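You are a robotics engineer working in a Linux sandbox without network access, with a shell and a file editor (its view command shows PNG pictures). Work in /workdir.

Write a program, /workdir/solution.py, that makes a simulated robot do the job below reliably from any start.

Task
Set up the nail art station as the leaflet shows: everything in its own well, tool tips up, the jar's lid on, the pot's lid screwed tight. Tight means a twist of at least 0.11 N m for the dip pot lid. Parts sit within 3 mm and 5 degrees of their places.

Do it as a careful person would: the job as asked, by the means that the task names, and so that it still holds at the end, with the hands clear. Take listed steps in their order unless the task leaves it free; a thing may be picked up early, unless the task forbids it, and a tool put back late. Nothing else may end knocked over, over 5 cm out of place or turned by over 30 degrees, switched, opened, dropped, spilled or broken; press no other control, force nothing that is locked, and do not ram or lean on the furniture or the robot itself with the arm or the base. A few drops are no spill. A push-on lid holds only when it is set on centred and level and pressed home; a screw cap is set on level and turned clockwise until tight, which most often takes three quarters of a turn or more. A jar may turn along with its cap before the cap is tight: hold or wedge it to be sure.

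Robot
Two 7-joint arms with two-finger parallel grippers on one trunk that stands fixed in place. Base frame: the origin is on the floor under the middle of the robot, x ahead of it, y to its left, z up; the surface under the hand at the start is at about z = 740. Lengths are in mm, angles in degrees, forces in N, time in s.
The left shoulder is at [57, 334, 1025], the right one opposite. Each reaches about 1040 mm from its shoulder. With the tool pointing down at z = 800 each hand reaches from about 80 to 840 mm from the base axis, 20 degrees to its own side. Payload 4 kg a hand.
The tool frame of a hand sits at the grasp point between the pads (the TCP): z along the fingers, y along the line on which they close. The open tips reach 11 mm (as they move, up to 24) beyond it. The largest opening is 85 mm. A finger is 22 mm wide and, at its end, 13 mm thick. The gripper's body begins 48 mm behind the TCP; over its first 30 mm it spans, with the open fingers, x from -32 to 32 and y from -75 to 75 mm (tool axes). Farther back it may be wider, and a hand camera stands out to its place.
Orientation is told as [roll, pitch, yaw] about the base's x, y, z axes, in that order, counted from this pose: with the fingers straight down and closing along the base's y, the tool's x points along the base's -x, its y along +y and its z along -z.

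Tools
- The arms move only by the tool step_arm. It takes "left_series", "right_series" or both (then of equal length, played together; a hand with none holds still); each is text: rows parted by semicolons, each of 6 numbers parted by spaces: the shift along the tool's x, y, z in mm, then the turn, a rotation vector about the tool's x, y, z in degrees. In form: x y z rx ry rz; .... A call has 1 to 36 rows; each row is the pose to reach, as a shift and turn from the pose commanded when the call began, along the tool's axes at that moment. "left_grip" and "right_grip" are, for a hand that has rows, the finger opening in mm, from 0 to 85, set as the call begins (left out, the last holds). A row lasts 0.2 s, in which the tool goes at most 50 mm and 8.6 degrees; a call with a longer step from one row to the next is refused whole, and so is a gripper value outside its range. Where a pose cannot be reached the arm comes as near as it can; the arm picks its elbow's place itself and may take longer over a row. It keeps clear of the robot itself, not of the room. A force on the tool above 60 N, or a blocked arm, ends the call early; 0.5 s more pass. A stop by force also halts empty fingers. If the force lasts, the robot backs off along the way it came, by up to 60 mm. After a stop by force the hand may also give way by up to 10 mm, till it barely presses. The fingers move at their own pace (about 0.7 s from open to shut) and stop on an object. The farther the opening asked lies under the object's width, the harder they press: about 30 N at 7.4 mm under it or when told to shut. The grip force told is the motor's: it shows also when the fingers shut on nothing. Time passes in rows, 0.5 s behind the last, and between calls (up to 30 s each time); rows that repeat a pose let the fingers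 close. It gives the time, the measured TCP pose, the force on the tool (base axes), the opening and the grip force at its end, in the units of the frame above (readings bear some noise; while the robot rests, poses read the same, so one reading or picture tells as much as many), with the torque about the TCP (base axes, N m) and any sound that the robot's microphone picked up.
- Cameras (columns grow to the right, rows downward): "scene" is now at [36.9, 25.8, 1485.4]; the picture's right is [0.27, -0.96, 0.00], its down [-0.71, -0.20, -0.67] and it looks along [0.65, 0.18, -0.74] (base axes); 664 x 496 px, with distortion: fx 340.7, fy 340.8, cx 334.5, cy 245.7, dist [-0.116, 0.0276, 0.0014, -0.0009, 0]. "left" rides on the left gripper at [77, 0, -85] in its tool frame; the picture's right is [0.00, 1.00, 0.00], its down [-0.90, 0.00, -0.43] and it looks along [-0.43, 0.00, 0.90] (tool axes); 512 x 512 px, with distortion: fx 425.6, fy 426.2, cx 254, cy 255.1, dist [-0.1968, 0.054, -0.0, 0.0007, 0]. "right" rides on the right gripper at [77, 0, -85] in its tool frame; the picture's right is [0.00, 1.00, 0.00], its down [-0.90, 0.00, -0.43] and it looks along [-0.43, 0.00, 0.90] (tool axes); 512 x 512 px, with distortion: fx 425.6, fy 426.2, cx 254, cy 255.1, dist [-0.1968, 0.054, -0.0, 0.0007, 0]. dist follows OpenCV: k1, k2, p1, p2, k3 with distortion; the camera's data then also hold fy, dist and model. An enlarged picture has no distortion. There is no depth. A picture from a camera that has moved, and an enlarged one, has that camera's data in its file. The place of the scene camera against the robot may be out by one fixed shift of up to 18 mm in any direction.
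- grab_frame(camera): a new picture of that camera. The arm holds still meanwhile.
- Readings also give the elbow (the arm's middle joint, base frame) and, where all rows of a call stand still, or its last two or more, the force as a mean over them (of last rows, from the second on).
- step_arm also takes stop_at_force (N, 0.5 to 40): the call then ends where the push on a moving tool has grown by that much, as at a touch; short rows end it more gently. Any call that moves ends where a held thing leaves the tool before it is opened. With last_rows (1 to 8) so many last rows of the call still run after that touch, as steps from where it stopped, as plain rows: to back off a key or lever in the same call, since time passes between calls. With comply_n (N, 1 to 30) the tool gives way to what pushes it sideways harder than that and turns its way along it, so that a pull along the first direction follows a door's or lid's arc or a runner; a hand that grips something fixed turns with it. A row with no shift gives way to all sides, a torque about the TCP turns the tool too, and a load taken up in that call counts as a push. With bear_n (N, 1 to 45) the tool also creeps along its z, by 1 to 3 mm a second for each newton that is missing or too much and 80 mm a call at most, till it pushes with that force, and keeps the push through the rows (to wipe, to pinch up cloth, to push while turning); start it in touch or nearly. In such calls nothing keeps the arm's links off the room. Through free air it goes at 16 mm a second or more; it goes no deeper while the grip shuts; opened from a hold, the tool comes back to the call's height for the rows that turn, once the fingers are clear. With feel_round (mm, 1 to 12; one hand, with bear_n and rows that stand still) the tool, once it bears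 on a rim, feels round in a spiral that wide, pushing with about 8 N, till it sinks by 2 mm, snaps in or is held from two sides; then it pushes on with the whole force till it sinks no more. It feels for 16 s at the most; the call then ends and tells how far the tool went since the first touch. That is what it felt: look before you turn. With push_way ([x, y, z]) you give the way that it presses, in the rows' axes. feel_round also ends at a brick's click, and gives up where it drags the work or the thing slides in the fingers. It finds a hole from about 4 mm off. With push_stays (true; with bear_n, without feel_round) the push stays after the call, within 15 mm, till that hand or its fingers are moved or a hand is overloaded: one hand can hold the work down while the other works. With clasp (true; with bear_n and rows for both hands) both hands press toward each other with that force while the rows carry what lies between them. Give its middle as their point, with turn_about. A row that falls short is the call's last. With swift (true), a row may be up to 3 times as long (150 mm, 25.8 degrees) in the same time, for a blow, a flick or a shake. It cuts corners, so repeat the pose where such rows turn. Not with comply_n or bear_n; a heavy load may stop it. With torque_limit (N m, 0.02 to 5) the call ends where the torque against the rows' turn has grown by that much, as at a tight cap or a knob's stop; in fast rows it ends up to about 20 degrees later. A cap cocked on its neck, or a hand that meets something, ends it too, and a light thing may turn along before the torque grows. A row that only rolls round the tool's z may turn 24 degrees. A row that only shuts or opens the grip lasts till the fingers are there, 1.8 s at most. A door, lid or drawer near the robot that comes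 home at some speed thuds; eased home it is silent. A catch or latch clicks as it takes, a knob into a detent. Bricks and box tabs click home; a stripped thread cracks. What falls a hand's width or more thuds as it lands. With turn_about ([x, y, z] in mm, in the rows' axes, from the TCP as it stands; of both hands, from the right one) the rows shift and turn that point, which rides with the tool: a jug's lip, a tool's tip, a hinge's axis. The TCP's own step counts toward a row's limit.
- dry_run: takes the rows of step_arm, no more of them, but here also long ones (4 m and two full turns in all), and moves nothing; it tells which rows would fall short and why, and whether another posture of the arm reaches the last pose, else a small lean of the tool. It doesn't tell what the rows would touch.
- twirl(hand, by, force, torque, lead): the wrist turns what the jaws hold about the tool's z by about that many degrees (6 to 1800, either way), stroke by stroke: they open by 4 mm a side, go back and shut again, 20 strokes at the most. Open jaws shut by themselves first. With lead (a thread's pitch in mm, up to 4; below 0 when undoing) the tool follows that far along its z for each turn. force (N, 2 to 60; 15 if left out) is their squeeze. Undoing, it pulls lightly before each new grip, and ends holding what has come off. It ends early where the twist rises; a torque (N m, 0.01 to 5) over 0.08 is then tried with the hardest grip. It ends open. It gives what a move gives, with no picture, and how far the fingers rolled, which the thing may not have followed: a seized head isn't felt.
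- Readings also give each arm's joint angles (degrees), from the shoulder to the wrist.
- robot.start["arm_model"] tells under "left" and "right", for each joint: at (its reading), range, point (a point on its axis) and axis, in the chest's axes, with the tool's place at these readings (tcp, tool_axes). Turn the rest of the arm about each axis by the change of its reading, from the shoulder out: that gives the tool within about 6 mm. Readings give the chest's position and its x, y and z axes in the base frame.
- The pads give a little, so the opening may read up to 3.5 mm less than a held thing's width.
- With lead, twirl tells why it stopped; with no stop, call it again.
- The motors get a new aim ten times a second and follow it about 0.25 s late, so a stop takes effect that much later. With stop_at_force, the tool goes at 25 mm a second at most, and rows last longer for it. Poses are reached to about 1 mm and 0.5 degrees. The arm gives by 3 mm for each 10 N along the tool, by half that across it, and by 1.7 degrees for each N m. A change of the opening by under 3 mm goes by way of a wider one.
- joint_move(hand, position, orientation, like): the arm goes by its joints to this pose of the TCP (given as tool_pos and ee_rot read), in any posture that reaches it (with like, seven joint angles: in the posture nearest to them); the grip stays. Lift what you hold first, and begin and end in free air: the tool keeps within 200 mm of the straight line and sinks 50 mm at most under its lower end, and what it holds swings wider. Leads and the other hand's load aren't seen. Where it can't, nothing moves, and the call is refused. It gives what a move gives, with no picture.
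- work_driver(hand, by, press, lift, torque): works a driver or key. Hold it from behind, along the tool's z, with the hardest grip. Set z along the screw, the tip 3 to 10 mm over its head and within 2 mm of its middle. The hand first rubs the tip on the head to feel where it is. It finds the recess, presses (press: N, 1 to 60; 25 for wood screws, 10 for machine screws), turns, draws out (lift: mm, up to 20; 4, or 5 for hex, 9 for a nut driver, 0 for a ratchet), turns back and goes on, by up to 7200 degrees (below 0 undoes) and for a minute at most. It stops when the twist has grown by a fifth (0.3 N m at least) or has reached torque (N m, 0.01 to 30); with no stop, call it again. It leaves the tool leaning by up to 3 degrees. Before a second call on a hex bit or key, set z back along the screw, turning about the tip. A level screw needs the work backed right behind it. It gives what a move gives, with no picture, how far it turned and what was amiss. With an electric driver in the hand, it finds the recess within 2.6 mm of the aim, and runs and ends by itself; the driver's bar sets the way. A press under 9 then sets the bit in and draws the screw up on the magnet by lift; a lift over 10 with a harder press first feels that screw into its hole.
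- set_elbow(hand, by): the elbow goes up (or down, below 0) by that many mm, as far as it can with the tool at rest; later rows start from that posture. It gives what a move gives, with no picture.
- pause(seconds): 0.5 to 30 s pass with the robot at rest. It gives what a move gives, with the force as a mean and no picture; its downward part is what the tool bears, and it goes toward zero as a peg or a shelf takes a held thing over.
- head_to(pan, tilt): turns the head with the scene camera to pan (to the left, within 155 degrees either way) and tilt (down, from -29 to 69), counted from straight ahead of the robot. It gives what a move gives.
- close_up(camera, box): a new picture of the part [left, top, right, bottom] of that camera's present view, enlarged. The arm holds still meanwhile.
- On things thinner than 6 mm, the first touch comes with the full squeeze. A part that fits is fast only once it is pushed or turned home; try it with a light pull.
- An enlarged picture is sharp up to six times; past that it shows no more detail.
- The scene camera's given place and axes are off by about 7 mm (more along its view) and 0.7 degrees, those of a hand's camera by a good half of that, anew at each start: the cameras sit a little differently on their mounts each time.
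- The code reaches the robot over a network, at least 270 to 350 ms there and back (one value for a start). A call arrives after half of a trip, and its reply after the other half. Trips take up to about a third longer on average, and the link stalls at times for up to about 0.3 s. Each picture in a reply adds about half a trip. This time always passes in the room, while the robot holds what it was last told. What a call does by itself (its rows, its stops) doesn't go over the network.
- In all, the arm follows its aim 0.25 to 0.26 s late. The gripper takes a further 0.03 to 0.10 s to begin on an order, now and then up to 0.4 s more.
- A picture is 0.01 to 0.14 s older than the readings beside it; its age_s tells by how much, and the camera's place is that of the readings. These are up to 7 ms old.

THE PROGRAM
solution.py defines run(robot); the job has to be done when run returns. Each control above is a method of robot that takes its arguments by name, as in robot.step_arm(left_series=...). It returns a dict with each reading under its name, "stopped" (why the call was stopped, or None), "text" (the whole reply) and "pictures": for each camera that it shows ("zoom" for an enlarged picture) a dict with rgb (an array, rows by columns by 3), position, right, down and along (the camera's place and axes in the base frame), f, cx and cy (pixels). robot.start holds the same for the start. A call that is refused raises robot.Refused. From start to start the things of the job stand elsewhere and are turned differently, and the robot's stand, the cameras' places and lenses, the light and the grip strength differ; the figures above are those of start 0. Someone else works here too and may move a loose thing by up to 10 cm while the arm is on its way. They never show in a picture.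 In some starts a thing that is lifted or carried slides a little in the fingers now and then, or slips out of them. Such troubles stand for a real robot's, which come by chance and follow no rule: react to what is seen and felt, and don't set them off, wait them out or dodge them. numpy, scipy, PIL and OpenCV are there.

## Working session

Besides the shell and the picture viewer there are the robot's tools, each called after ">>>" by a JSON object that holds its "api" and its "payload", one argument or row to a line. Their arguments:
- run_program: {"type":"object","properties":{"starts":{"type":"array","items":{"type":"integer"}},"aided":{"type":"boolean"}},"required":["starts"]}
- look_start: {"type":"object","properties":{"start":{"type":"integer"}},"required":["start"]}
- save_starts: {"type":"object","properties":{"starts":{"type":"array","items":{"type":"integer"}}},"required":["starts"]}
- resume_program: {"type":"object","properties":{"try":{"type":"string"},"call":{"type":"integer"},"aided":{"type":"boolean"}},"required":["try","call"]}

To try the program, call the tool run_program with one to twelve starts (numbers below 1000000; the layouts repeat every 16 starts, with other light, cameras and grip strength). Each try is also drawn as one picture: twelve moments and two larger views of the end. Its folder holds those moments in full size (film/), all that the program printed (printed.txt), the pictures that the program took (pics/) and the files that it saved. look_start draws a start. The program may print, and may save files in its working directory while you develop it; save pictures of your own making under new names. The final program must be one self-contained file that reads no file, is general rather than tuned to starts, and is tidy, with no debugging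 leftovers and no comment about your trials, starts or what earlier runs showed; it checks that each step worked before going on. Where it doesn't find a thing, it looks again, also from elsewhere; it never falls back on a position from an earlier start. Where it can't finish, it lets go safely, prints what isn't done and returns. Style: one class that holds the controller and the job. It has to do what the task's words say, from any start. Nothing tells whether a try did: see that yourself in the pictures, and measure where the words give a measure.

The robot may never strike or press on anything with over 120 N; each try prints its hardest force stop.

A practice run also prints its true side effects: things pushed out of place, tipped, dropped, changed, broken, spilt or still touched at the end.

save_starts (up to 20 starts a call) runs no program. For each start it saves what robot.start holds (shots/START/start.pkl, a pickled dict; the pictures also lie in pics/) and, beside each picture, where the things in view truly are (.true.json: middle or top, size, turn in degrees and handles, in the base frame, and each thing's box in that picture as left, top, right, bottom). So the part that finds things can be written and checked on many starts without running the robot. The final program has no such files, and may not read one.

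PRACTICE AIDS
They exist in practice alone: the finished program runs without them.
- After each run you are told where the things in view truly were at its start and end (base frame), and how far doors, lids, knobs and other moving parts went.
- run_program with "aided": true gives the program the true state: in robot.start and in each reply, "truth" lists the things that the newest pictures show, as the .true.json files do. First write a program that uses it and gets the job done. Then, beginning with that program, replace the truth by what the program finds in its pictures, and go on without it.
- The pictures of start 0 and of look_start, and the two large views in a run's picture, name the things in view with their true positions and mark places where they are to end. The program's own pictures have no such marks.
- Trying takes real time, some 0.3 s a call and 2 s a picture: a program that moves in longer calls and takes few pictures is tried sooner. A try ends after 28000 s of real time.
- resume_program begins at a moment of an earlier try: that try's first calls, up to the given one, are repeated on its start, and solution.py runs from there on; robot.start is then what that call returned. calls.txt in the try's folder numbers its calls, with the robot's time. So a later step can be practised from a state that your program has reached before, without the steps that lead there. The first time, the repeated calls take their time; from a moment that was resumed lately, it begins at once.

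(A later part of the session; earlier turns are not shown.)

>>> {"api": "run_program", "payload": {
  "starts": [64,65,66,67,68,70,72,74,75,78,79,77],
  "aided": true
}}

```text
start 64: the program ran to its end; ended at 1007 s after 431 calls; force stops 0; side effects: none; picture: runs/018_start64/film.png
truly, at the start (base frame, mm): desk organiser middle [557.0, 99.0, 757.0], turned -100.0 degrees; amber polish bottle middle [722.0, -94.0, 778.0], turned -38.0 degrees; ivory polish bottle middle [535.0, -231.0, 778.0], turned 176.0 degrees; jade polish bottle middle [463.0, -186.0, 778.0], turned -52.0 degrees; cocoa polish bottle middle [477.0, -115.0, 778.0], turned 53.0 degrees; mixing saucer middle [598.0, -145.0, 749.0], turned 79.0 degrees; dip pot middle [745.0, 239.0, 772.0], turned 168.0 degrees; wipes jar middle [694.0, 526.0, 769.0], turned 154.0 degrees; wipes jar lid middle [743.0, 114.0, 755.0], turned -135.0 degrees; marbling tool middle [618.0, 350.0, 758.0], turned -98.0 degrees; striping brush middle [615.0, 310.0, 758.0], turned -98.0 degrees; flat brush middle [622.0, 390.0, 758.0], turned -98.0 degrees; dip pot lid middle [704.0, -207.0, 747.0], turned 166.0 degrees; brush rest middle [606.0, 352.0, 749.0], turned -98.0 degrees; teal mailer right inner wall middle [543.0, 554.0, 741.0], turned to -0.0 degrees (shut 90.0, open 0.0); teal mailer right wall top middle [543.0, 585.0, 741.0], turned to -0.0 degrees (shut 90.0, open 0.0)
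truly, at the end (base frame, mm): desk organiser middle [557.0, 99.0, 757.0], turned -100.0 degrees; amber polish bottle middle [538.0, 223.0, 794.0], turned -8.0 degrees; ivory polish bottle middle [528.0, 170.0, 794.0], turned -100.0 degrees; jade polish bottle middle [518.0, 118.0, 794.0], turned -11.0 degrees; cocoa polish bottle middle [507.0, 67.0, 794.0], turned 43.0 degrees; mixing saucer middle [498.0, 1.0, 776.0], turned -100.0 degrees; dip pot middle [615.0, 200.0, 784.0], turned 80.0 degrees; wipes jar middle [603.0, 123.0, 783.0], turned 128.0 degrees; wipes jar lid middle [602.0, 123.0, 820.0], turned -130.0 degrees; marbling tool middle [594.0, 51.0, 813.0], turned -117.0 degrees; striping brush middle [588.0, 14.0, 816.0], turned -116.0 degrees; flat brush middle [580.0, -28.0, 811.0], turned -100.0 degrees; dip pot lid middle [615.0, 200.0, 814.0], turned 21.0 degrees; wrist rest middle [483.0, -470.0, 757.0], turned -92.0 degrees; teal mailer right front ear middle [465.0, 624.0, 741.0], turned to -0.0 degrees (shut 90.0, open 0.0); teal mailer right inner wall middle [543.0, 554.0, 741.0], turned to -0.0 degrees (shut 90.0, open 0.0)
truly, parts that move: teal mailer right inner wall turns from 90 (shut) to 0 (open) degrees: -0 at the start, -0 to -0 on the way, -0 at the end; teal mailer right wall top turns from 90 (shut) to 0 (open) degrees: -0 at the start, -0 to -0 on the way, -0 at the end; teal mailer right front ear turns from 90 (shut) to 0 (open) degrees: -0 at the start, -0 to -0 on the way, -0 at the end; teal mailer right lid wing turns from 90 (shut) to 0 (open) degrees: 0 at the start, 0 to 0 on the way, 0 at the end; teal mailer right back ear turns from 90 (shut) to 0 (open) degrees: 0 at the start, 0 to 0 on the way, 0 at the end
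not done: []

start 65: the program ran to its end; ended at 925 s after 366 calls; force stops 0; side effects: none; picture: runs/018_start65/film.png
truly, at the start (base frame, mm): desk organiser middle [459.0, 51.0, 757.0], turned -85.0 degrees; amber polish bottle middle [448.0, -176.0, 778.0], turned -53.0 degrees; ivory polish bottle middle [623.0, -73.0, 778.0], turned 147.0 degrees; jade polish bottle middle [334.0, -141.0, 778.0], turned -125.0 degrees; cocoa polish bottle middle [631.0, -165.0, 778.0], turned 76.0 degrees; mixing saucer middle [582.0, -281.0, 749.0], turned 25.0 degrees; dip pot middle [626.0, 231.0, 772.0], turned 42.0 degrees; wipes jar middle [347.0, 449.0, 769.0], turned -177.0 degrees; wipes jar lid middle [559.0, 383.0, 755.0], turned 81.0 degrees; marbling tool middle [442.0, 321.0, 758.0], turned -74.0 degrees; striping brush middle [456.0, 283.0, 758.0], turned -74.0 degrees; flat brush middle [429.0, 359.0, 758.0], turned -74.0 degrees; dip pot lid middle [378.0, -253.0, 747.0], turned 118.0 degrees; brush rest middle [430.0, 318.0, 749.0], turned -74.0 degrees; teal mailer right inner wall middle [443.0, 505.0, 741.0], turned to -0.0 degrees (shut 90.0, open 0.0); teal mailer right wall top middle [443.0, 535.0, 741.0], turned to -0.0 degrees (shut 90.0, open 0.0)
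truly, at the end (base frame, mm): desk organiser middle [459.0, 51.0, 757.0], turned -85.0 degrees; amber polish bottle middle [407.0, 164.0, 794.0], turned -78.0 degrees; ivory polish bottle middle [411.0, 112.0, 794.0], turned -175.0 degrees; jade polish bottle middle [415.0, 61.0, 794.0], turned -85.0 degrees; cocoa polish bottle middle [421.0, 9.0, 794.0], turned 126.0 degrees; mixing saucer middle [429.0, -59.0, 776.0], turned -86.0 degrees; dip pot middle [489.0, 164.0, 784.0], turned -85.0 degrees; wipes jar middle [497.0, 86.0, 783.0], turned 149.0 degrees; wipes jar lid middle [497.0, 86.0, 820.0], turned 72.0 degrees; marbling tool middle [507.0, 16.0, 813.0], turned -87.0 degrees; striping brush middle [511.0, -24.0, 816.0], turned -100.0 degrees; flat brush middle [514.0, -64.0, 811.0], turned -86.0 degrees; dip pot lid middle [489.0, 164.0, 814.0], turned -41.0 degrees; teal mailer right outer wall middle [443.0, 565.0, 741.0], turned to -0.0 degrees (shut 90.0, open 0.0); wrist rest middle [383.0, -520.0, 757.0], turned -92.0 degrees; pleated filter middle [498.0, -580.0, 750.0], turned -85.0 degrees
truly, parts that move: teal mailer right inner wall turns from 90 (shut) to 0 (open) degrees: -0 at the start, -0 to -0 on the way, -0 at the end; teal mailer right wall top turns from 90 (shut) to 0 (open) degrees: -0 at the start, -0 to -0 on the way, -0 at the end; teal mailer right outer wall turns from 90 (shut) to 0 (open) degrees: -0 at the start, -0 to -0 on the way, -0 at the end; teal mailer right front ear turns from 90 (shut) to 0 (open) degrees: -0 at the start, -0 to -0 on the way, -0 at the end
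34 jar it is not where it was
234 amber it slipped out of the fingers
not done: []

start 66: the program ran to its end; ended at 792 s after 329 calls; force stops 0; side effects: none; picture: runs/018_start66/film.png
truly, at the start (base frame, mm): desk organiser middle [504.0, 8.0, 757.0], turned -91.0 degrees; amber polish bottle middle [755.0, -181.0, 778.0], turned -176.0 degrees; ivory polish bottle middle [531.0, -251.0, 778.0], turned -155.0 degrees; jade polish bottle middle [716.0, -257.0, 778.0], turned 152.0 degrees; cocoa polish bottle middle [528.0, -191.0, 778.0], turned -170.0 degrees; mixing saucer middle [708.0, -59.0, 749.0], turned -42.0 degrees; dip pot middle [654.0, 153.0, 772.0], turned -94.0 degrees; wipes jar middle [676.0, 407.0, 769.0], turned -99.0 degrees; wipes jar lid middle [511.0, 414.0, 755.0], turned 14.0 degrees; marbling tool middle [582.0, 293.0, 758.0], turned -57.0 degrees; striping brush middle [607.0, 261.0, 758.0], turned -57.0 degrees; flat brush middle [559.0, 326.0, 758.0], turned -57.0 degrees; dip pot lid middle [452.0, -235.0, 747.0], turned 98.0 degrees; brush rest middle [572.0, 286.0, 749.0], turned -57.0 degrees; teal mailer right inner wall middle [543.0, 504.0, 741.0], turned to -0.0 degrees (shut 90.0, open 0.0); teal mailer right wall top middle [543.0, 535.0, 741.0], turned to -0.0 degrees (shut 90.0, open 0.0)
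truly, at the end (base frame, mm): desk organiser middle [504.0, 8.0, 757.0], turned -91.0 degrees; amber polish bottle middle [464.0, 126.0, 794.0], turned -116.0 degrees; ivory polish bottle middle [464.0, 74.0, 794.0], turned -91.0 degrees; jade polish bottle middle [463.0, 22.0, 794.0], turned 180.0 degrees; cocoa polish bottle middle [462.0, -30.0, 794.0], turned -170.0 degrees; mixing saucer middle [464.0, -98.0, 776.0], turned -90.0 degrees; dip pot middle [546.0, 118.0, 784.0], turned -92.0 degrees; wipes jar middle [544.0, 40.0, 783.0], turned -129.0 degrees; wipes jar lid middle [544.0, 41.0, 820.0], turned -16.0 degrees; marbling tool middle [549.0, -32.0, 813.0], turned -120.0 degrees; striping brush middle [548.0, -73.0, 816.0], turned -106.0 degrees; flat brush middle [548.0, -112.0, 811.0], turned -91.0 degrees; dip pot lid middle [546.0, 118.0, 814.0], turned -38.0 degrees; wrist rest middle [483.0, -520.0, 757.0], turned -92.0 degrees; teal mailer right front ear middle [465.0, 574.0, 741.0], turned to -0.0 degrees (shut 90.0, open 0.0); teal mailer right outer wall middle [543.0, 565.0, 741.0], turned to -0.0 degrees (shut 90.0, open 0.0)
truly, parts that move: teal mailer right inner wall turns from 90 (shut) to 0 (open) degrees: -0 at the start, -0 to -0 on the way, -0 at the end; teal mailer right wall top turns from 90 (shut) to 0 (open) degrees: -0 at the start, -0 to -0 on the way, -0 at the end; teal mailer right front ear turns from 90 (shut) to 0 (open) degrees: -0 at the start, -0 to -0 on the way, -0 at the end; teal mailer right outer wall turns from 90 (shut) to 0 (open) degrees: -0 at the start, -0 to -0 on the way, -0 at the end; teal mailer right back ear turns from 90 (shut) to 0 (open) degrees: 0 at the start, 0 to 0 on the way, 0 at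 the end; teal mailer right lid wing turns from 90 (shut) to 0 (open) degrees: 0 at the start, 0 to 0 on the way, 0 at the end
not done: []

start 67: the program ran to its end; ended at 943 s after 398 calls; force stops 0; side effects: none; picture: runs/018_start67/film.png
truly, at the start (base frame, mm): desk organiser middle [394.0, -4.0, 757.0], turned -95.0 degrees; amber polish bottle middle [377.0, -233.0, 778.0], turned -26.0 degrees; ivory polish bottle middle [632.0, -244.0, 778.0], turned 57.0 degrees; jade polish bottle middle [304.0, -255.0, 778.0], turned -116.0 degrees; cocoa polish bottle middle [452.0, -204.0, 778.0], turned -144.0 degrees; mixing saucer middle [528.0, -270.0, 749.0], turned 107.0 degrees; dip pot middle [547.0, 21.0, 772.0], turned 134.0 degrees; wipes jar middle [592.0, 351.0, 769.0], turned -135.0 degrees; wipes jar lid middle [575.0, 196.0, 755.0], turned -127.0 degrees; marbling tool middle [405.0, 296.0, 758.0], turned -58.0 degrees; striping brush middle [429.0, 264.0, 758.0], turned -58.0 degrees; flat brush middle [382.0, 329.0, 758.0], turned -58.0 degrees; dip pot lid middle [707.0, -293.0, 747.0], turned 179.0 degrees; brush rest middle [395.0, 289.0, 749.0], turned -58.0 degrees; pleated filter middle [448.0, -515.0, 750.0], turned -94.0 degrees; fan guard middle [573.0, -570.0, 751.0], turned -88.0 degrees
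truly, at the end (base frame, mm): desk organiser middle [394.0, -4.0, 757.0], turned -95.0 degrees; amber polish bottle middle [363.0, 117.0, 794.0], turned 5.0 degrees; ivory polish bottle middle [359.0, 64.0, 794.0], turned 176.0 degrees; jade polish bottle middle [353.0, 11.0, 794.0], turned 174.0 degrees; cocoa polish bottle middle [350.0, -40.0, 794.0], turned -118.0 degrees; mixing saucer middle [345.0, -108.0, 776.0], turned -95.0 degrees; dip pot middle [445.0, 102.0, 784.0], turned 85.0 degrees; wipes jar middle [437.0, 24.0, 783.0], turned -171.0 degrees; wipes jar lid middle [437.0, 24.0, 820.0], turned -134.0 degrees; marbling tool middle [435.0, -48.0, 813.0], turned -125.0 degrees; striping brush middle [432.0, -87.0, 816.0], turned -124.0 degrees; flat brush middle [429.0, -128.0, 811.0], turned -95.0 degrees; dip pot lid middle [445.0, 102.0, 814.0], turned 56.0 degrees; pleated filter middle [448.0, -515.0, 750.0], turned -94.0 degrees; teal mailer right back ear middle [471.0, 524.0, 741.0], turned to 0.0 degrees (shut 90.0, open 0.0); pleated filter middle [448.0, -630.0, 750.0], turned -85.0 degrees
truly, parts that move: teal mailer right back ear turns from 90 (shut) to 0 (open) degrees: 0 at the start, 0 to 0 on the way, 0 at the end; teal mailer back wall turns from 90 (shut) to 0 (open) degrees: -0 at the start, -0 to -0 on the way, -0 at the end; teal mailer right outer wall turns from 90 (shut) to 0 (open) degrees: -0 at the start, -0 to -0 on the way, -0 at the end; teal mailer right lid wing turns from 90 (shut) to 0 (open) degrees: 0 at the start, 0 to 0 on the way, 0 at the end; teal mailer right inner wall turns from 90 (shut) to 0 (open) degrees: -0 at the start, -0 to -0 on the way, -0 at the end; teal mailer right wall top turns from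 90 (shut) to 0 (open) degrees: -0 at the start, -0 to -0 on the way, -0 at the end
54 pot it was moved
not done: []

start 68: the program ran to its end; ended at 924 s after 373 calls; force stops 0; side effects: none; picture: runs/018_start68/film.png
truly, at the start (base frame, mm): desk organiser middle [443.0, 171.0, 757.0], turned -91.0 degrees; amber polish bottle middle [534.0, -34.0, 778.0], turned -23.0 degrees; ivory polish bottle middle [591.0, 233.0, 778.0], turned -29.0 degrees; jade polish bottle middle [490.0, -189.0, 778.0], turned 67.0 degrees; cocoa polish bottle middle [361.0, -179.0, 778.0], turned 176.0 degrees; mixing saucer middle [574.0, -146.0, 749.0], turned 36.0 degrees; dip pot middle [547.0, 513.0, 772.0], turned 9.0 degrees; wipes jar middle [698.0, 423.0, 769.0], turned 165.0 degrees; wipes jar lid middle [591.0, 45.0, 755.0], turned 27.0 degrees; marbling tool middle [505.0, 407.0, 758.0], turned -73.0 degrees; striping brush middle [520.0, 369.0, 758.0], turned -73.0 degrees; flat brush middle [492.0, 444.0, 758.0], turned -73.0 degrees; dip pot lid middle [611.0, 165.0, 747.0], turned 162.0 degrees; brush rest middle [494.0, 403.0, 749.0], turned -73.0 degrees; teal mailer right inner wall middle [443.0, 605.0, 741.0], turned to -0.0 degrees (shut 90.0, open 0.0); teal mailer right wall top middle [443.0, 635.0, 741.0], turned to -0.0 degrees (shut 90.0, open 0.0)
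truly, at the end (base frame, mm): desk organiser middle [443.0, 171.0, 757.0], turned -91.0 degrees; amber polish bottle middle [405.0, 289.0, 794.0], turned -24.0 degrees; ivory polish bottle middle [403.0, 237.0, 794.0], turned -92.0 degrees; jade polish bottle middle [402.0, 184.0, 794.0], turned 90.0 degrees; cocoa polish bottle middle [400.0, 133.0, 794.0], turned -141.0 degrees; mixing saucer middle [401.0, 64.0, 776.0], turned -92.0 degrees; dip pot middle [486.0, 279.0, 784.0], turned -91.0 degrees; wipes jar middle [484.0, 202.0, 783.0], turned 154.0 degrees; wipes jar lid middle [483.0, 202.0, 820.0], turned 56.0 degrees; marbling tool middle [487.0, 130.0, 813.0], turned -122.0 degrees; striping brush middle [486.0, 89.0, 816.0], turned -121.0 degrees; flat brush middle [485.0, 50.0, 811.0], turned -92.0 degrees; dip pot lid middle [486.0, 279.0, 814.0], turned 25.0 degrees; dust collector case middle [433.0, -670.0, 780.0], turned -90.0 degrees; teal mailer right inner wall middle [443.0, 605.0, 741.0], turned to -0.0 degrees (shut 90.0, open 0.0); teal mailer right wall top middle [443.0, 635.0, 741.0], turned to -0.0 degrees (shut 90.0, open 0.0)
truly, parts that move: teal mailer right inner wall turns from 90 (shut) to 0 (open) degrees: -0 at the start, -0 to -0 on the way, -0 at the end; teal mailer right wall top turns from 90 (shut) to 0 (open) degrees: -0 at the start, -0 to -0 on the way, -0 at the end; teal mailer right outer wall turns from 90 (shut) to 0 (open) degrees: -0 at the start, -0 to -0 on the way, -0 at the end; teal mailer right lid wing turns from 90 (shut) to 0 (open) degrees: 0 at the start, 0 to 0 on the way, 0 at the end
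not done: []

start 70: the program ran to its end; ended at 781 s after 318 calls; force stops 0; side effects: none; picture: runs/018_start70/film.png
truly, at the start (base frame, mm): desk organiser middle [498.0, 90.0, 757.0], turned -90.0 degrees; amber polish bottle middle [373.0, 14.0, 778.0], turned 39.0 degrees; ivory polish bottle middle [668.0, -252.0, 778.0], turned -107.0 degrees; jade polish bottle middle [659.0, -21.0, 778.0], turned -57.0 degrees; cocoa polish bottle middle [714.0, 40.0, 778.0], turned -97.0 degrees; mixing saucer middle [678.0, -145.0, 749.0], turned -104.0 degrees; dip pot middle [709.0, 231.0, 772.0], turned -23.0 degrees; wipes jar middle [676.0, 404.0, 769.0], turned 134.0 degrees; wipes jar lid middle [672.0, 119.0, 755.0], turned 22.0 degrees; marbling tool middle [503.0, 392.0, 758.0], turned -99.0 degrees; striping brush middle [500.0, 352.0, 758.0], turned -99.0 degrees; flat brush middle [508.0, 431.0, 758.0], turned -99.0 degrees; dip pot lid middle [509.0, -211.0, 747.0], turned 158.0 degrees; brush rest middle [492.0, 394.0, 749.0], turned -99.0 degrees; pleated filter middle [548.0, -415.0, 750.0], turned -94.0 degrees; teal mailer right inner wall middle [493.0, 555.0, 741.0], turned to -0.0 degrees (shut 90.0, open 0.0)
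truly, at the end (base frame, mm): desk organiser middle [498.0, 90.0, 757.0], turned -90.0 degrees; amber polish bottle middle [457.0, 207.0, 794.0], turned 40.0 degrees; ivory polish bottle middle [457.0, 155.0, 794.0], turned 1.0 degrees; jade polish bottle middle [456.0, 102.0, 794.0], turned 0.0 degrees; cocoa polish bottle middle [457.0, 50.0, 794.0], turned -82.0 degrees; mixing saucer middle [459.0, -17.0, 776.0], turned -90.0 degrees; dip pot middle [538.0, 200.0, 784.0], turned -90.0 degrees; wipes jar middle [539.0, 122.0, 783.0], turned 102.0 degrees; wipes jar lid middle [538.0, 121.0, 820.0], turned 21.0 degrees; marbling tool middle [543.0, 50.0, 813.0], turned -119.0 degrees; striping brush middle [544.0, 10.0, 816.0], turned -105.0 degrees; flat brush middle [543.0, -30.0, 811.0], turned -89.0 degrees; dip pot lid middle [538.0, 200.0, 814.0], turned 9.0 degrees; wrist rest middle [433.0, -470.0, 757.0], turned -92.0 degrees; teal mailer right inner wall middle [493.0, 555.0, 741.0], turned to -0.0 degrees (shut 90.0, open 0.0); teal mailer right wall top middle [493.0, 585.0, 741.0], turned to -0.0 degrees (shut 90.0, open 0.0)
truly, parts that move: teal mailer right inner wall turns from 90 (shut) to 0 (open) degrees: -0 at the start, -0 to -0 on the way, -0 at the end; teal mailer right wall top turns from 90 (shut) to 0 (open) degrees: -0 at the start, -0 to -0 on the way, -0 at the end; teal mailer right outer wall turns from 90 (shut) to 0 (open) degrees: -0 at the start, -0 to -0 on the way, -0 at the end; teal mailer right lid wing turns from 90 (shut) to 0 (open) degrees: 0 at the start, 0 to 0 on the way, 0 at the end
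not done: []

start 72: the program ran to its end; ended at 900 s after 374 calls; force stops 0; side effects: none; picture: runs/018_start72/film.png
truly, at the start (base frame, mm): desk organiser middle [517.0, 100.0, 757.0], turned 0.0 degrees; amber polish bottle middle [383.0, -105.0, 778.0], turned 163.0 degrees; ivory polish bottle middle [567.0, -58.0, 778.0], turned 36.0 degrees; jade polish bottle middle [652.0, -161.0, 778.0], turned -123.0 degrees; cocoa polish bottle middle [505.0, -233.0, 778.0], turned 92.0 degrees; mixing saucer middle [486.0, -158.0, 749.0], turned 24.0 degrees; dip pot middle [682.0, 277.0, 772.0], turned 38.0 degrees; wipes jar middle [852.0, 305.0, 769.0], turned 9.0 degrees; wipes jar lid middle [582.0, 403.0, 755.0], turned 10.0 degrees; marbling tool middle [429.0, 305.0, 758.0], turned -85.0 degrees; striping brush middle [436.0, 266.0, 758.0], turned -85.0 degrees; flat brush middle [423.0, 345.0, 758.0], turned -85.0 degrees; dip pot lid middle [612.0, -258.0, 747.0], turned 119.0 degrees; brush rest middle [417.0, 304.0, 749.0], turned -85.0 degrees; teal mailer right inner wall middle [493.0, 504.0, 741.0], turned to -0.0 degrees (shut 90.0, open 0.0); pleated filter middle [548.0, -465.0, 750.0], turned -94.0 degrees
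truly, at the end (base frame, mm): desk organiser middle [517.0, 100.0, 757.0], turned 0.0 degrees; amber polish bottle middle [399.0, 58.0, 794.0], turned 179.0 degrees; ivory polish bottle middle [453.0, 57.0, 794.0], turned 0.0 degrees; jade polish bottle middle [505.0, 59.0, 794.0], turned -177.0 degrees; cocoa polish bottle middle [557.0, 59.0, 794.0], turned 137.0 degrees; mixing saucer middle [625.0, 60.0, 776.0], turned 0.0 degrees; dip pot middle [407.0, 140.0, 784.0], turned 1.0 degrees; wipes jar middle [485.0, 140.0, 783.0], turned 116.0 degrees; wipes jar lid middle [485.0, 141.0, 820.0], turned -17.0 degrees; marbling tool middle [557.0, 145.0, 813.0], turned -15.0 degrees; striping brush middle [596.0, 145.0, 816.0], turned -13.0 degrees; flat brush middle [637.0, 145.0, 811.0], turned 0.0 degrees; dip pot lid middle [407.0, 140.0, 814.0], turned 29.0 degrees; wrist rest middle [433.0, -520.0, 757.0], turned -92.0 degrees; teal mailer right outer wall middle [493.0, 565.0, 741.0], turned to -0.0 degrees (shut 90.0, open 0.0); teal mailer right wall top middle [493.0, 535.0, 741.0], turned to -0.0 degrees (shut 90.0, open 0.0)
truly, parts that move: teal mailer right inner wall turns from 90 (shut) to 0 (open) degrees: -0 at the start, -0 to -0 on the way, -0 at the end; teal mailer right outer wall turns from 90 (shut) to 0 (open) degrees: -0 at the start, -0 to -0 on the way, -0 at the end; teal mailer right wall top turns from 90 (shut) to 0 (open) degrees: -0 at the start, -0 to -0 on the way, -0 at the end; teal mailer right front ear turns from 90 (shut) to 0 (open) degrees: -0 at the start, -0 to -0 on the way, -0 at the end; teal mailer right back ear turns from 90 (shut) to 0 (open) degrees: 0 at the start, 0 to 0 on the way, 0 at the end
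not done: []

start 74: the program ran to its end; ended at 942 s after 381 calls; force stops 0; side effects: none; picture: runs/018_start74/film.png
truly, at the start (base frame, mm): desk organiser middle [501.0, 65.0, 757.0], turned -89.0 degrees; amber polish bottle middle [732.0, -230.0, 778.0], turned 64.0 degrees; ivory polish bottle middle [413.0, -289.0, 778.0], turned 72.0 degrees; jade polish bottle middle [363.0, 57.0, 778.0], turned -122.0 degrees; cocoa polish bottle middle [658.0, -25.0, 778.0], turned -76.0 degrees; mixing saucer middle [443.0, -180.0, 749.0], turned -85.0 degrees; dip pot middle [679.0, -106.0, 772.0], turned 99.0 degrees; wipes jar middle [669.0, 431.0, 769.0], turned -115.0 degrees; wipes jar lid middle [543.0, -188.0, 755.0], turned -164.0 degrees; marbling tool middle [537.0, 301.0, 758.0], turned -95.0 degrees; striping brush middle [536.0, 261.0, 758.0], turned -95.0 degrees; flat brush middle [539.0, 341.0, 758.0], turned -95.0 degrees; dip pot lid middle [531.0, -278.0, 747.0], turned 173.0 degrees; brush rest middle [525.0, 302.0, 749.0], turned -95.0 degrees
truly, at the end (base frame, mm): desk organiser middle [501.0, 65.0, 757.0], turned -89.0 degrees; amber polish bottle middle [457.0, 181.0, 794.0], turned 95.0 degrees; ivory polish bottle middle [457.0, 128.0, 794.0], turned -175.0 degrees; jade polish bottle middle [458.0, 76.0, 794.0], turned -89.0 degrees; cocoa polish bottle middle [460.0, 25.0, 794.0], turned -44.0 degrees; mixing saucer middle [464.0, -43.0, 776.0], turned -88.0 degrees; dip pot middle [540.0, 176.0, 784.0], turned 92.0 degrees; wipes jar middle [541.0, 99.0, 783.0], turned -152.0 degrees; wipes jar lid middle [541.0, 99.0, 820.0], turned -149.0 degrees; marbling tool middle [547.0, 27.0,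 813.0], turned -118.0 degrees; striping brush middle [548.0, -14.0, 816.0], turned -104.0 degrees; flat brush middle [548.0, -54.0, 811.0], turned -88.0 degrees; dip pot lid middle [540.0, 176.0, 814.0], turned -4.0 degrees; wrist rest middle [433.0, -520.0, 757.0], turned -92.0 degrees; teal mailer right outer wall middle [493.0, 565.0, 741.0], turned to -0.0 degrees (shut 90.0, open 0.0); teal mailer right wall top middle [493.0, 535.0, 741.0], turned to -0.0 degrees (shut 90.0, open 0.0)
truly, parts that move: teal mailer right outer wall turns from 90 (shut) to 0 (open) degrees: -0 at the start, -0 to -0 on the way, -0 at the end; teal mailer right wall top turns from 90 (shut) to 0 (open) degrees: -0 at the start, -0 to -0 on the way, -0 at the end; teal mailer right front ear turns from 90 (shut) to 0 (open) degrees: -0 at the start, -0 to -0 on the way, -0 at the end; teal mailer right lid wing turns from 90 (shut) to 0 (open) degrees: 0 at the start, 0 to 0 on the way, 0 at the end; teal mailer right back ear turns from 90 (shut) to 0 (open) degrees: 0 at the start, 0 to 0 on the way, 0 at the end; teal mailer right inner wall turns from 90 (shut) to 0 (open) degrees: -0 at the start, -0 to -0 on the way, -0 at the end
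39 jar it slipped out of the fingers
not done: []

start 75: the program ran to its end; ended at 876 s after 392 calls; force stops 0; side effects: none; picture: runs/018_start75/film.png
truly, at the start (base frame, mm): desk organiser middle [488.0, -45.0, 757.0], turned -91.0 degrees; amber polish bottle middle [369.0, -193.0, 778.0], turned -173.0 degrees; ivory polish bottle middle [533.0, -431.0, 778.0], turned 168.0 degrees; jade polish bottle middle [421.0, -370.0, 778.0], turned 178.0 degrees; cocoa polish bottle middle [364.0, 15.0, 778.0], turned -90.0 degrees; mixing saucer middle [552.0, -309.0, 749.0], turned -48.0 degrees; dip pot middle [662.0, 151.0, 772.0], turned 51.0 degrees; wipes jar middle [616.0, 235.0, 769.0], turned 159.0 degrees; wipes jar lid middle [632.0, -204.0, 755.0], turned 127.0 degrees; marbling tool middle [473.0, 252.0, 758.0], turned -110.0 degrees; striping brush middle [462.0, 213.0, 758.0], turned -110.0 degrees; flat brush middle [485.0, 290.0, 758.0], turned -110.0 degrees; dip pot lid middle [464.0, -277.0, 747.0], turned 1.0 degrees; brush rest middle [462.0, 256.0, 749.0], turned -110.0 degrees; pleated filter middle [548.0, -565.0, 750.0], turned -94.0 degrees; wrist rest middle [433.0, -620.0, 757.0], turned -92.0 degrees
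truly, at the end (base frame, mm): desk organiser middle [488.0, -45.0, 757.0], turned -91.0 degrees; amber polish bottle middle [449.0, 73.0, 794.0], turned -162.0 degrees; ivory polish bottle middle [447.0, 21.0, 794.0], turned -91.0 degrees; jade polish bottle middle [445.0, -32.0, 794.0], turned -93.0 degrees; cocoa polish bottle middle [445.0, -83.0, 794.0], turned -91.0 degrees; mixing saucer middle [446.0, -152.0, 776.0], turned -91.0 degrees; dip pot middle [529.0, 65.0, 784.0], turned -92.0 degrees; wipes jar middle [529.0, -14.0, 783.0], turned 124.0 degrees; wipes jar lid middle [530.0, -13.0, 820.0], turned 156.0 degrees; marbling tool middle [532.0, -86.0, 813.0], turned -120.0 degrees; striping brush middle [531.0, -126.0, 816.0], turned -107.0 degrees; flat brush middle [530.0, -166.0, 811.0], turned -90.0 degrees; dip pot lid middle [529.0, 65.0, 814.0], turned 149.0 degrees; wrist rest middle [433.0, -620.0, 757.0], turned -92.0 degrees; teal mailer middle [493.0, 580.0, 741.0], turned -90.0 degrees; teal mailer front wall middle [414.0, 580.0, 741.0], turned to 0.0 degrees (shut 90.0, open 0.0)
truly, parts that move: teal mailer front wall turns from 90 (shut) to 0 (open) degrees: 0 at the start, 0 to 0 on the way, 0 at the end; teal mailer right front ear turns from 90 (shut) to 0 (open) degrees: -0 at the start, -0 to -0 on the way, -0 at the end; teal mailer right inner wall turns from 90 (shut) to 0 (open) degrees: -0 at the start, -0 to -0 on the way, -0 at the end; teal mailer right wall top turns from 90 (shut) to 0 (open) degrees: -0 at the start, -0 to -0 on the way, -0 at the end
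not done: []

start 78: the program ran to its end; ended at 991 s after 407 calls; force stops 0; side effects: none; picture: runs/018_start78/film.png
truly, at the start (base frame, mm): desk organiser middle [598.0, 140.0, 757.0], turned -90.0 degrees; amber polish bottle middle [465.0, 42.0, 778.0], turned 136.0 degrees; ivory polish bottle middle [592.0, -138.0, 778.0], turned 167.0 degrees; jade polish bottle middle [600.0, -72.0, 778.0], turned -99.0 degrees; cocoa polish bottle middle [717.0, 119.0, 778.0], turned -94.0 degrees; mixing saucer middle [670.0, -68.0, 749.0], turned 28.0 degrees; dip pot middle [780.0, 201.0, 772.0], turned 153.0 degrees; wipes jar middle [673.0, 522.0, 769.0], turned 157.0 degrees; wipes jar lid middle [783.0, 329.0, 755.0], turned 115.0 degrees; marbling tool middle [546.0, 414.0, 758.0], turned -88.0 degrees; striping brush middle [551.0, 374.0, 758.0], turned -88.0 degrees; flat brush middle [544.0, 454.0, 758.0], turned -88.0 degrees; dip pot lid middle [672.0, -179.0, 747.0], turned 120.0 degrees; brush rest middle [534.0, 414.0, 749.0], turned -88.0 degrees; teal mailer right inner wall middle [593.0, 604.0, 741.0], turned to -0.0 degrees (shut 90.0, open 0.0)
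truly, at the end (base frame, mm): desk organiser middle [598.0, 140.0, 757.0], turned -90.0 degrees; amber polish bottle middle [557.0, 257.0, 794.0], turned 91.0 degrees; ivory polish bottle middle [556.0, 205.0, 794.0], turned -92.0 degrees; jade polish bottle middle [557.0, 153.0, 794.0], turned 180.0 degrees; cocoa polish bottle middle [556.0, 101.0, 794.0], turned -109.0 degrees; mixing saucer middle [559.0, 33.0, 776.0], turned -90.0 degrees; dip pot middle [638.0, 250.0, 784.0], turned -89.0 degrees; wipes jar middle [639.0, 171.0, 783.0], turned 143.0 degrees; wipes jar lid middle [639.0, 172.0, 820.0], turned 87.0 degrees; marbling tool middle [643.0, 100.0, 813.0], turned -60.0 degrees; striping brush middle [643.0, 60.0, 816.0], turned -75.0 degrees; flat brush middle [643.0, 20.0, 811.0], turned -91.0 degrees; dip pot lid middle [638.0, 250.0, 814.0], turned -14.0 degrees; dust collector case middle [583.0, -670.0, 780.0], turned -90.0 degrees; teal mailer right front ear middle [515.0, 674.0, 741.0], turned to -0.0 degrees (shut 90.0, open 0.0); wrist rest middle [533.0, -420.0, 757.0], turned -92.0 degrees
truly, parts that move: teal mailer right inner wall turns from 90 (shut) to 0 (open) degrees: -0 at the start, -0 to -0 on the way, -0 at the end; teal mailer right front ear turns from 90 (shut) to 0 (open) degrees: -0 at the start, -0 to -0 on the way, -0 at the end; teal mailer right wall top turns from 90 (shut) to 0 (open) degrees: -0 at the start, -0 to -0 on the way, -0 at the end; teal mailer right back ear turns from 90 (shut) to 0 (open) degrees: 0 at the start, 0 to 0 on the way, 0 at the end
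49 pot it was moved
not done: []

start 79: the program ran to its end; ended at 1074 s after 445 calls; force stops 0; side effects: none; picture: runs/018_start79/film.png
truly, at the start (base frame, mm): desk organiser middle [508.0, -1.0, 757.0], turned -94.0 degrees; amber polish bottle middle [690.0, -89.0, 778.0], turned -85.0 degrees; ivory polish bottle middle [529.0, -218.0, 778.0], turned 102.0 degrees; jade polish bottle middle [542.0, -361.0, 778.0], turned 149.0 degrees; cocoa polish bottle middle [371.0, 41.0, 778.0], turned -107.0 degrees; mixing saucer middle [617.0, -271.0, 749.0], turned -124.0 degrees; dip pot middle [624.0, 238.0, 772.0], turned 35.0 degrees; wipes jar middle [643.0, 325.0, 769.0], turned -36.0 degrees; wipes jar lid middle [679.0, -4.0, 755.0], turned 8.0 degrees; marbling tool middle [472.0, 248.0, 758.0], turned -98.0 degrees; striping brush middle [469.0, 208.0, 758.0], turned -98.0 degrees; flat brush middle [476.0, 288.0, 758.0], turned -98.0 degrees; dip pot lid middle [411.0, -224.0, 747.0], turned 134.0 degrees; brush rest middle [460.0, 250.0, 749.0], turned -98.0 degrees; teal mailer right inner wall middle [493.0, 454.0, 741.0], turned to -0.0 degrees (shut 90.0, open 0.0); teal mailer right wall top middle [493.0, 485.0, 741.0], turned to -0.0 degrees (shut 90.0, open 0.0)
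truly, at the end (base frame, mm): desk organiser middle [508.0, -1.0, 757.0], turned -94.0 degrees; amber polish bottle middle [475.0, 119.0, 794.0], turned -74.0 degrees; ivory polish bottle middle [472.0, 67.0, 794.0], turned 178.0 degrees; jade polish bottle middle [468.0, 14.0, 794.0], turned -93.0 degrees; cocoa polish bottle middle [464.0, -37.0, 794.0], turned -110.0 degrees; mixing saucer middle [461.0, -105.0, 776.0], turned -94.0 degrees; dip pot middle [556.0, 106.0, 784.0], turned -94.0 degrees; wipes jar middle [550.0, 28.0, 783.0], turned -101.0 degrees; wipes jar lid middle [551.0, 28.0, 820.0], turned 18.0 degrees; marbling tool middle [551.0, -43.0, 813.0], turned -124.0 degrees; striping brush middle [548.0, -83.0, 816.0], turned -110.0 degrees; flat brush middle [545.0, -124.0, 811.0], turned -94.0 degrees; dip pot lid middle [556.0, 106.0, 814.0], turned -19.0 degrees; wrist rest middle [433.0, -570.0, 757.0], turned -92.0 degrees; teal mailer right outer wall middle [493.0, 515.0, 741.0], turned to -0.0 degrees (shut 90.0, open 0.0); teal mailer right front ear middle [415.0, 524.0, 741.0], turned to -0.0 degrees (shut 90.0, open 0.0)
truly, parts that move: teal mailer right inner wall turns from 90 (shut) to 0 (open) degrees: -0 at the start, -0 to -0 on the way, -0 at the end; teal mailer right wall top turns from 90 (shut) to 0 (open) degrees: -0 at the start, -0 to -0 on the way, -0 at the end; teal mailer right outer wall turns from 90 (shut) to 0 (open) degrees: -0 at the start, -0 to -0 on the way, -0 at the end; teal mailer right front ear turns from 90 (shut) to 0 (open) degrees: -0 at the start, -0 to -0 on the way, -0 at the end; teal mailer right lid wing turns from 90 (shut) to 0 (open) degrees: 0 at the start, 0 to 0 on the way, 0 at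 the end
not done: ['ivory']

start 77: the program ran to its end; ended at 824 s after 344 calls; force stops 0; side effects: none; picture: runs/018_start77/film.png
truly, at the start (base frame, mm): desk organiser middle [536.0, -87.0, 757.0], turned -92.0 degrees; amber polish bottle middle [488.0, -282.0, 778.0], turned 4.0 degrees; ivory polish bottle middle [706.0, -403.0, 778.0], turned 74.0 degrees; jade polish bottle middle [636.0, -398.0, 778.0], turned -111.0 degrees; cocoa polish bottle middle [487.0, -350.0, 778.0], turned 59.0 degrees; mixing saucer middle [679.0, -206.0, 749.0], turned 118.0 degrees; dip pot middle [662.0, 290.0, 772.0], turned 85.0 degrees; wipes jar middle [714.0, 98.0, 769.0], turned 90.0 degrees; wipes jar lid middle [730.0, -14.0, 755.0], turned 54.0 degrees; marbling tool middle [588.0, 193.0, 758.0], turned -94.0 degrees; striping brush middle [589.0, 153.0, 758.0], turned -94.0 degrees; flat brush middle [590.0, 233.0, 758.0], turned -94.0 degrees; dip pot lid middle [704.0, -102.0, 747.0], turned 113.0 degrees; brush rest middle [576.0, 194.0, 749.0], turned -94.0 degrees; teal mailer right inner wall middle [543.0, 404.0, 741.0], turned to -0.0 degrees (shut 90.0, open 0.0); teal mailer right wall top middle [543.0, 435.0, 741.0], turned to -0.0 degrees (shut 90.0, open 0.0)
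truly, at the end (base frame, mm): desk organiser middle [536.0, -87.0, 757.0], turned -92.0 degrees; amber polish bottle middle [499.0, 32.0, 794.0], turned 32.0 degrees; ivory polish bottle middle [496.0, -21.0, 794.0], turned 179.0 degrees; jade polish bottle middle [494.0, -73.0, 794.0], turned -4.0 degrees; cocoa polish bottle middle [493.0, -124.0, 794.0], turned 71.0 degrees; mixing saucer middle [492.0, -193.0, 776.0], turned -92.0 degrees; dip pot middle [581.0, 22.0, 784.0], turned -93.0 degrees; wipes jar middle [577.0, -56.0, 783.0], turned 89.0 degrees; wipes jar lid middle [576.0, -55.0, 820.0], turned 81.0 degrees; marbling tool middle [579.0, -129.0, 813.0], turned -122.0 degrees; striping brush middle [578.0, -168.0, 816.0], turned -108.0 degrees; flat brush middle [576.0, -208.0, 811.0], turned -93.0 degrees; dip pot lid middle [581.0, 22.0, 814.0], turned -71.0 degrees; wrist rest middle [483.0, -620.0, 757.0], turned -92.0 degrees; teal mailer front wall middle [464.0, 580.0, 741.0], turned to 0.0 degrees (shut 90.0, open 0.0); teal mailer middle [543.0, 580.0, 741.0], turned -90.0 degrees
truly, parts that move: teal mailer right inner wall turns from 90 (shut) to 0 (open) degrees: -0 at the start, -0 to -0 on the way, -0 at the end; teal mailer right wall top turns from 90 (shut) to 0 (open) degrees: -0 at the start, -0 to -0 on the way, -0 at the end; teal mailer front wall turns from 90 (shut) to 0 (open) degrees: 0 at the start, 0 to 0 on the way, 0 at the end; teal mailer right front ear turns from 90 (shut) to 0 (open) degrees: -0 at the start, -0 to -0 on the way, -0 at the end
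not done: []
```

```bash
cd /workdir; ls; ls dev; wc -l dev/p*.py dev/tail.py; cat dev/build.sh; ls runs | tail -30
```

```text
dev
pics
runs
shots
solution.py
start0
__pycache__
a.png
b.png
build.sh
cam0.py
clean.sh
drop.py
drops.py
ed.py
fitshape.py
lib0.py
list.py
m0.png
m1.png
m2.png
m3.png
mont.py
obs.pkl
p1_model.py
p2_parts.py
p3_vision.py
p4_hand.py
p5_robot.py
res.py
show.py
t1.py
t10.py
t11.py
t12.py
t13.py
t14.py
t15.py
t16.py
t17.py
t18.py
t19.py
t2.py
t20.py
t21.py
t22.py
t23.py
t24.py
t25.py
t3.py
t4.py
t5.py
t6.py
t7.py
t8.py
t9.py
tail.py
v.py
  144 dev/p1_model.py
   71 dev/p2_parts.py
  503 dev/p3_vision.py
   98 dev/p4_hand.py
 1003 dev/p5_robot.py
   82 dev/tail.py
 1901 total
#!/bin/bash
cd /workdir
cat dev/p1_model.py dev/p2_parts.py dev/p3_vision.py dev/p4_hand.py dev/p5_robot.py > solution.py
[ "$1" = final ] || cat dev/tail.py >> solution.py
[ -n "$1" -a "$1" != final ] && cat "$1" >> solution.py
python3 -c "import ast;ast.parse(open('/workdir/solution.py').read())"
015_start36
015_start46
016_start37
016_start39
016_start44
016_start45
016_start48
016_start56
016_start62
016_start9
017_start50
017_start51
017_start52
017_start53
017_start55
017_start58
017_start59
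017_start60
018_start64
018_start65
018_start66
018_start67
018_start68
018_start70
018_start72
018_start74
018_start75
018_start77
018_start78
018_start79
```

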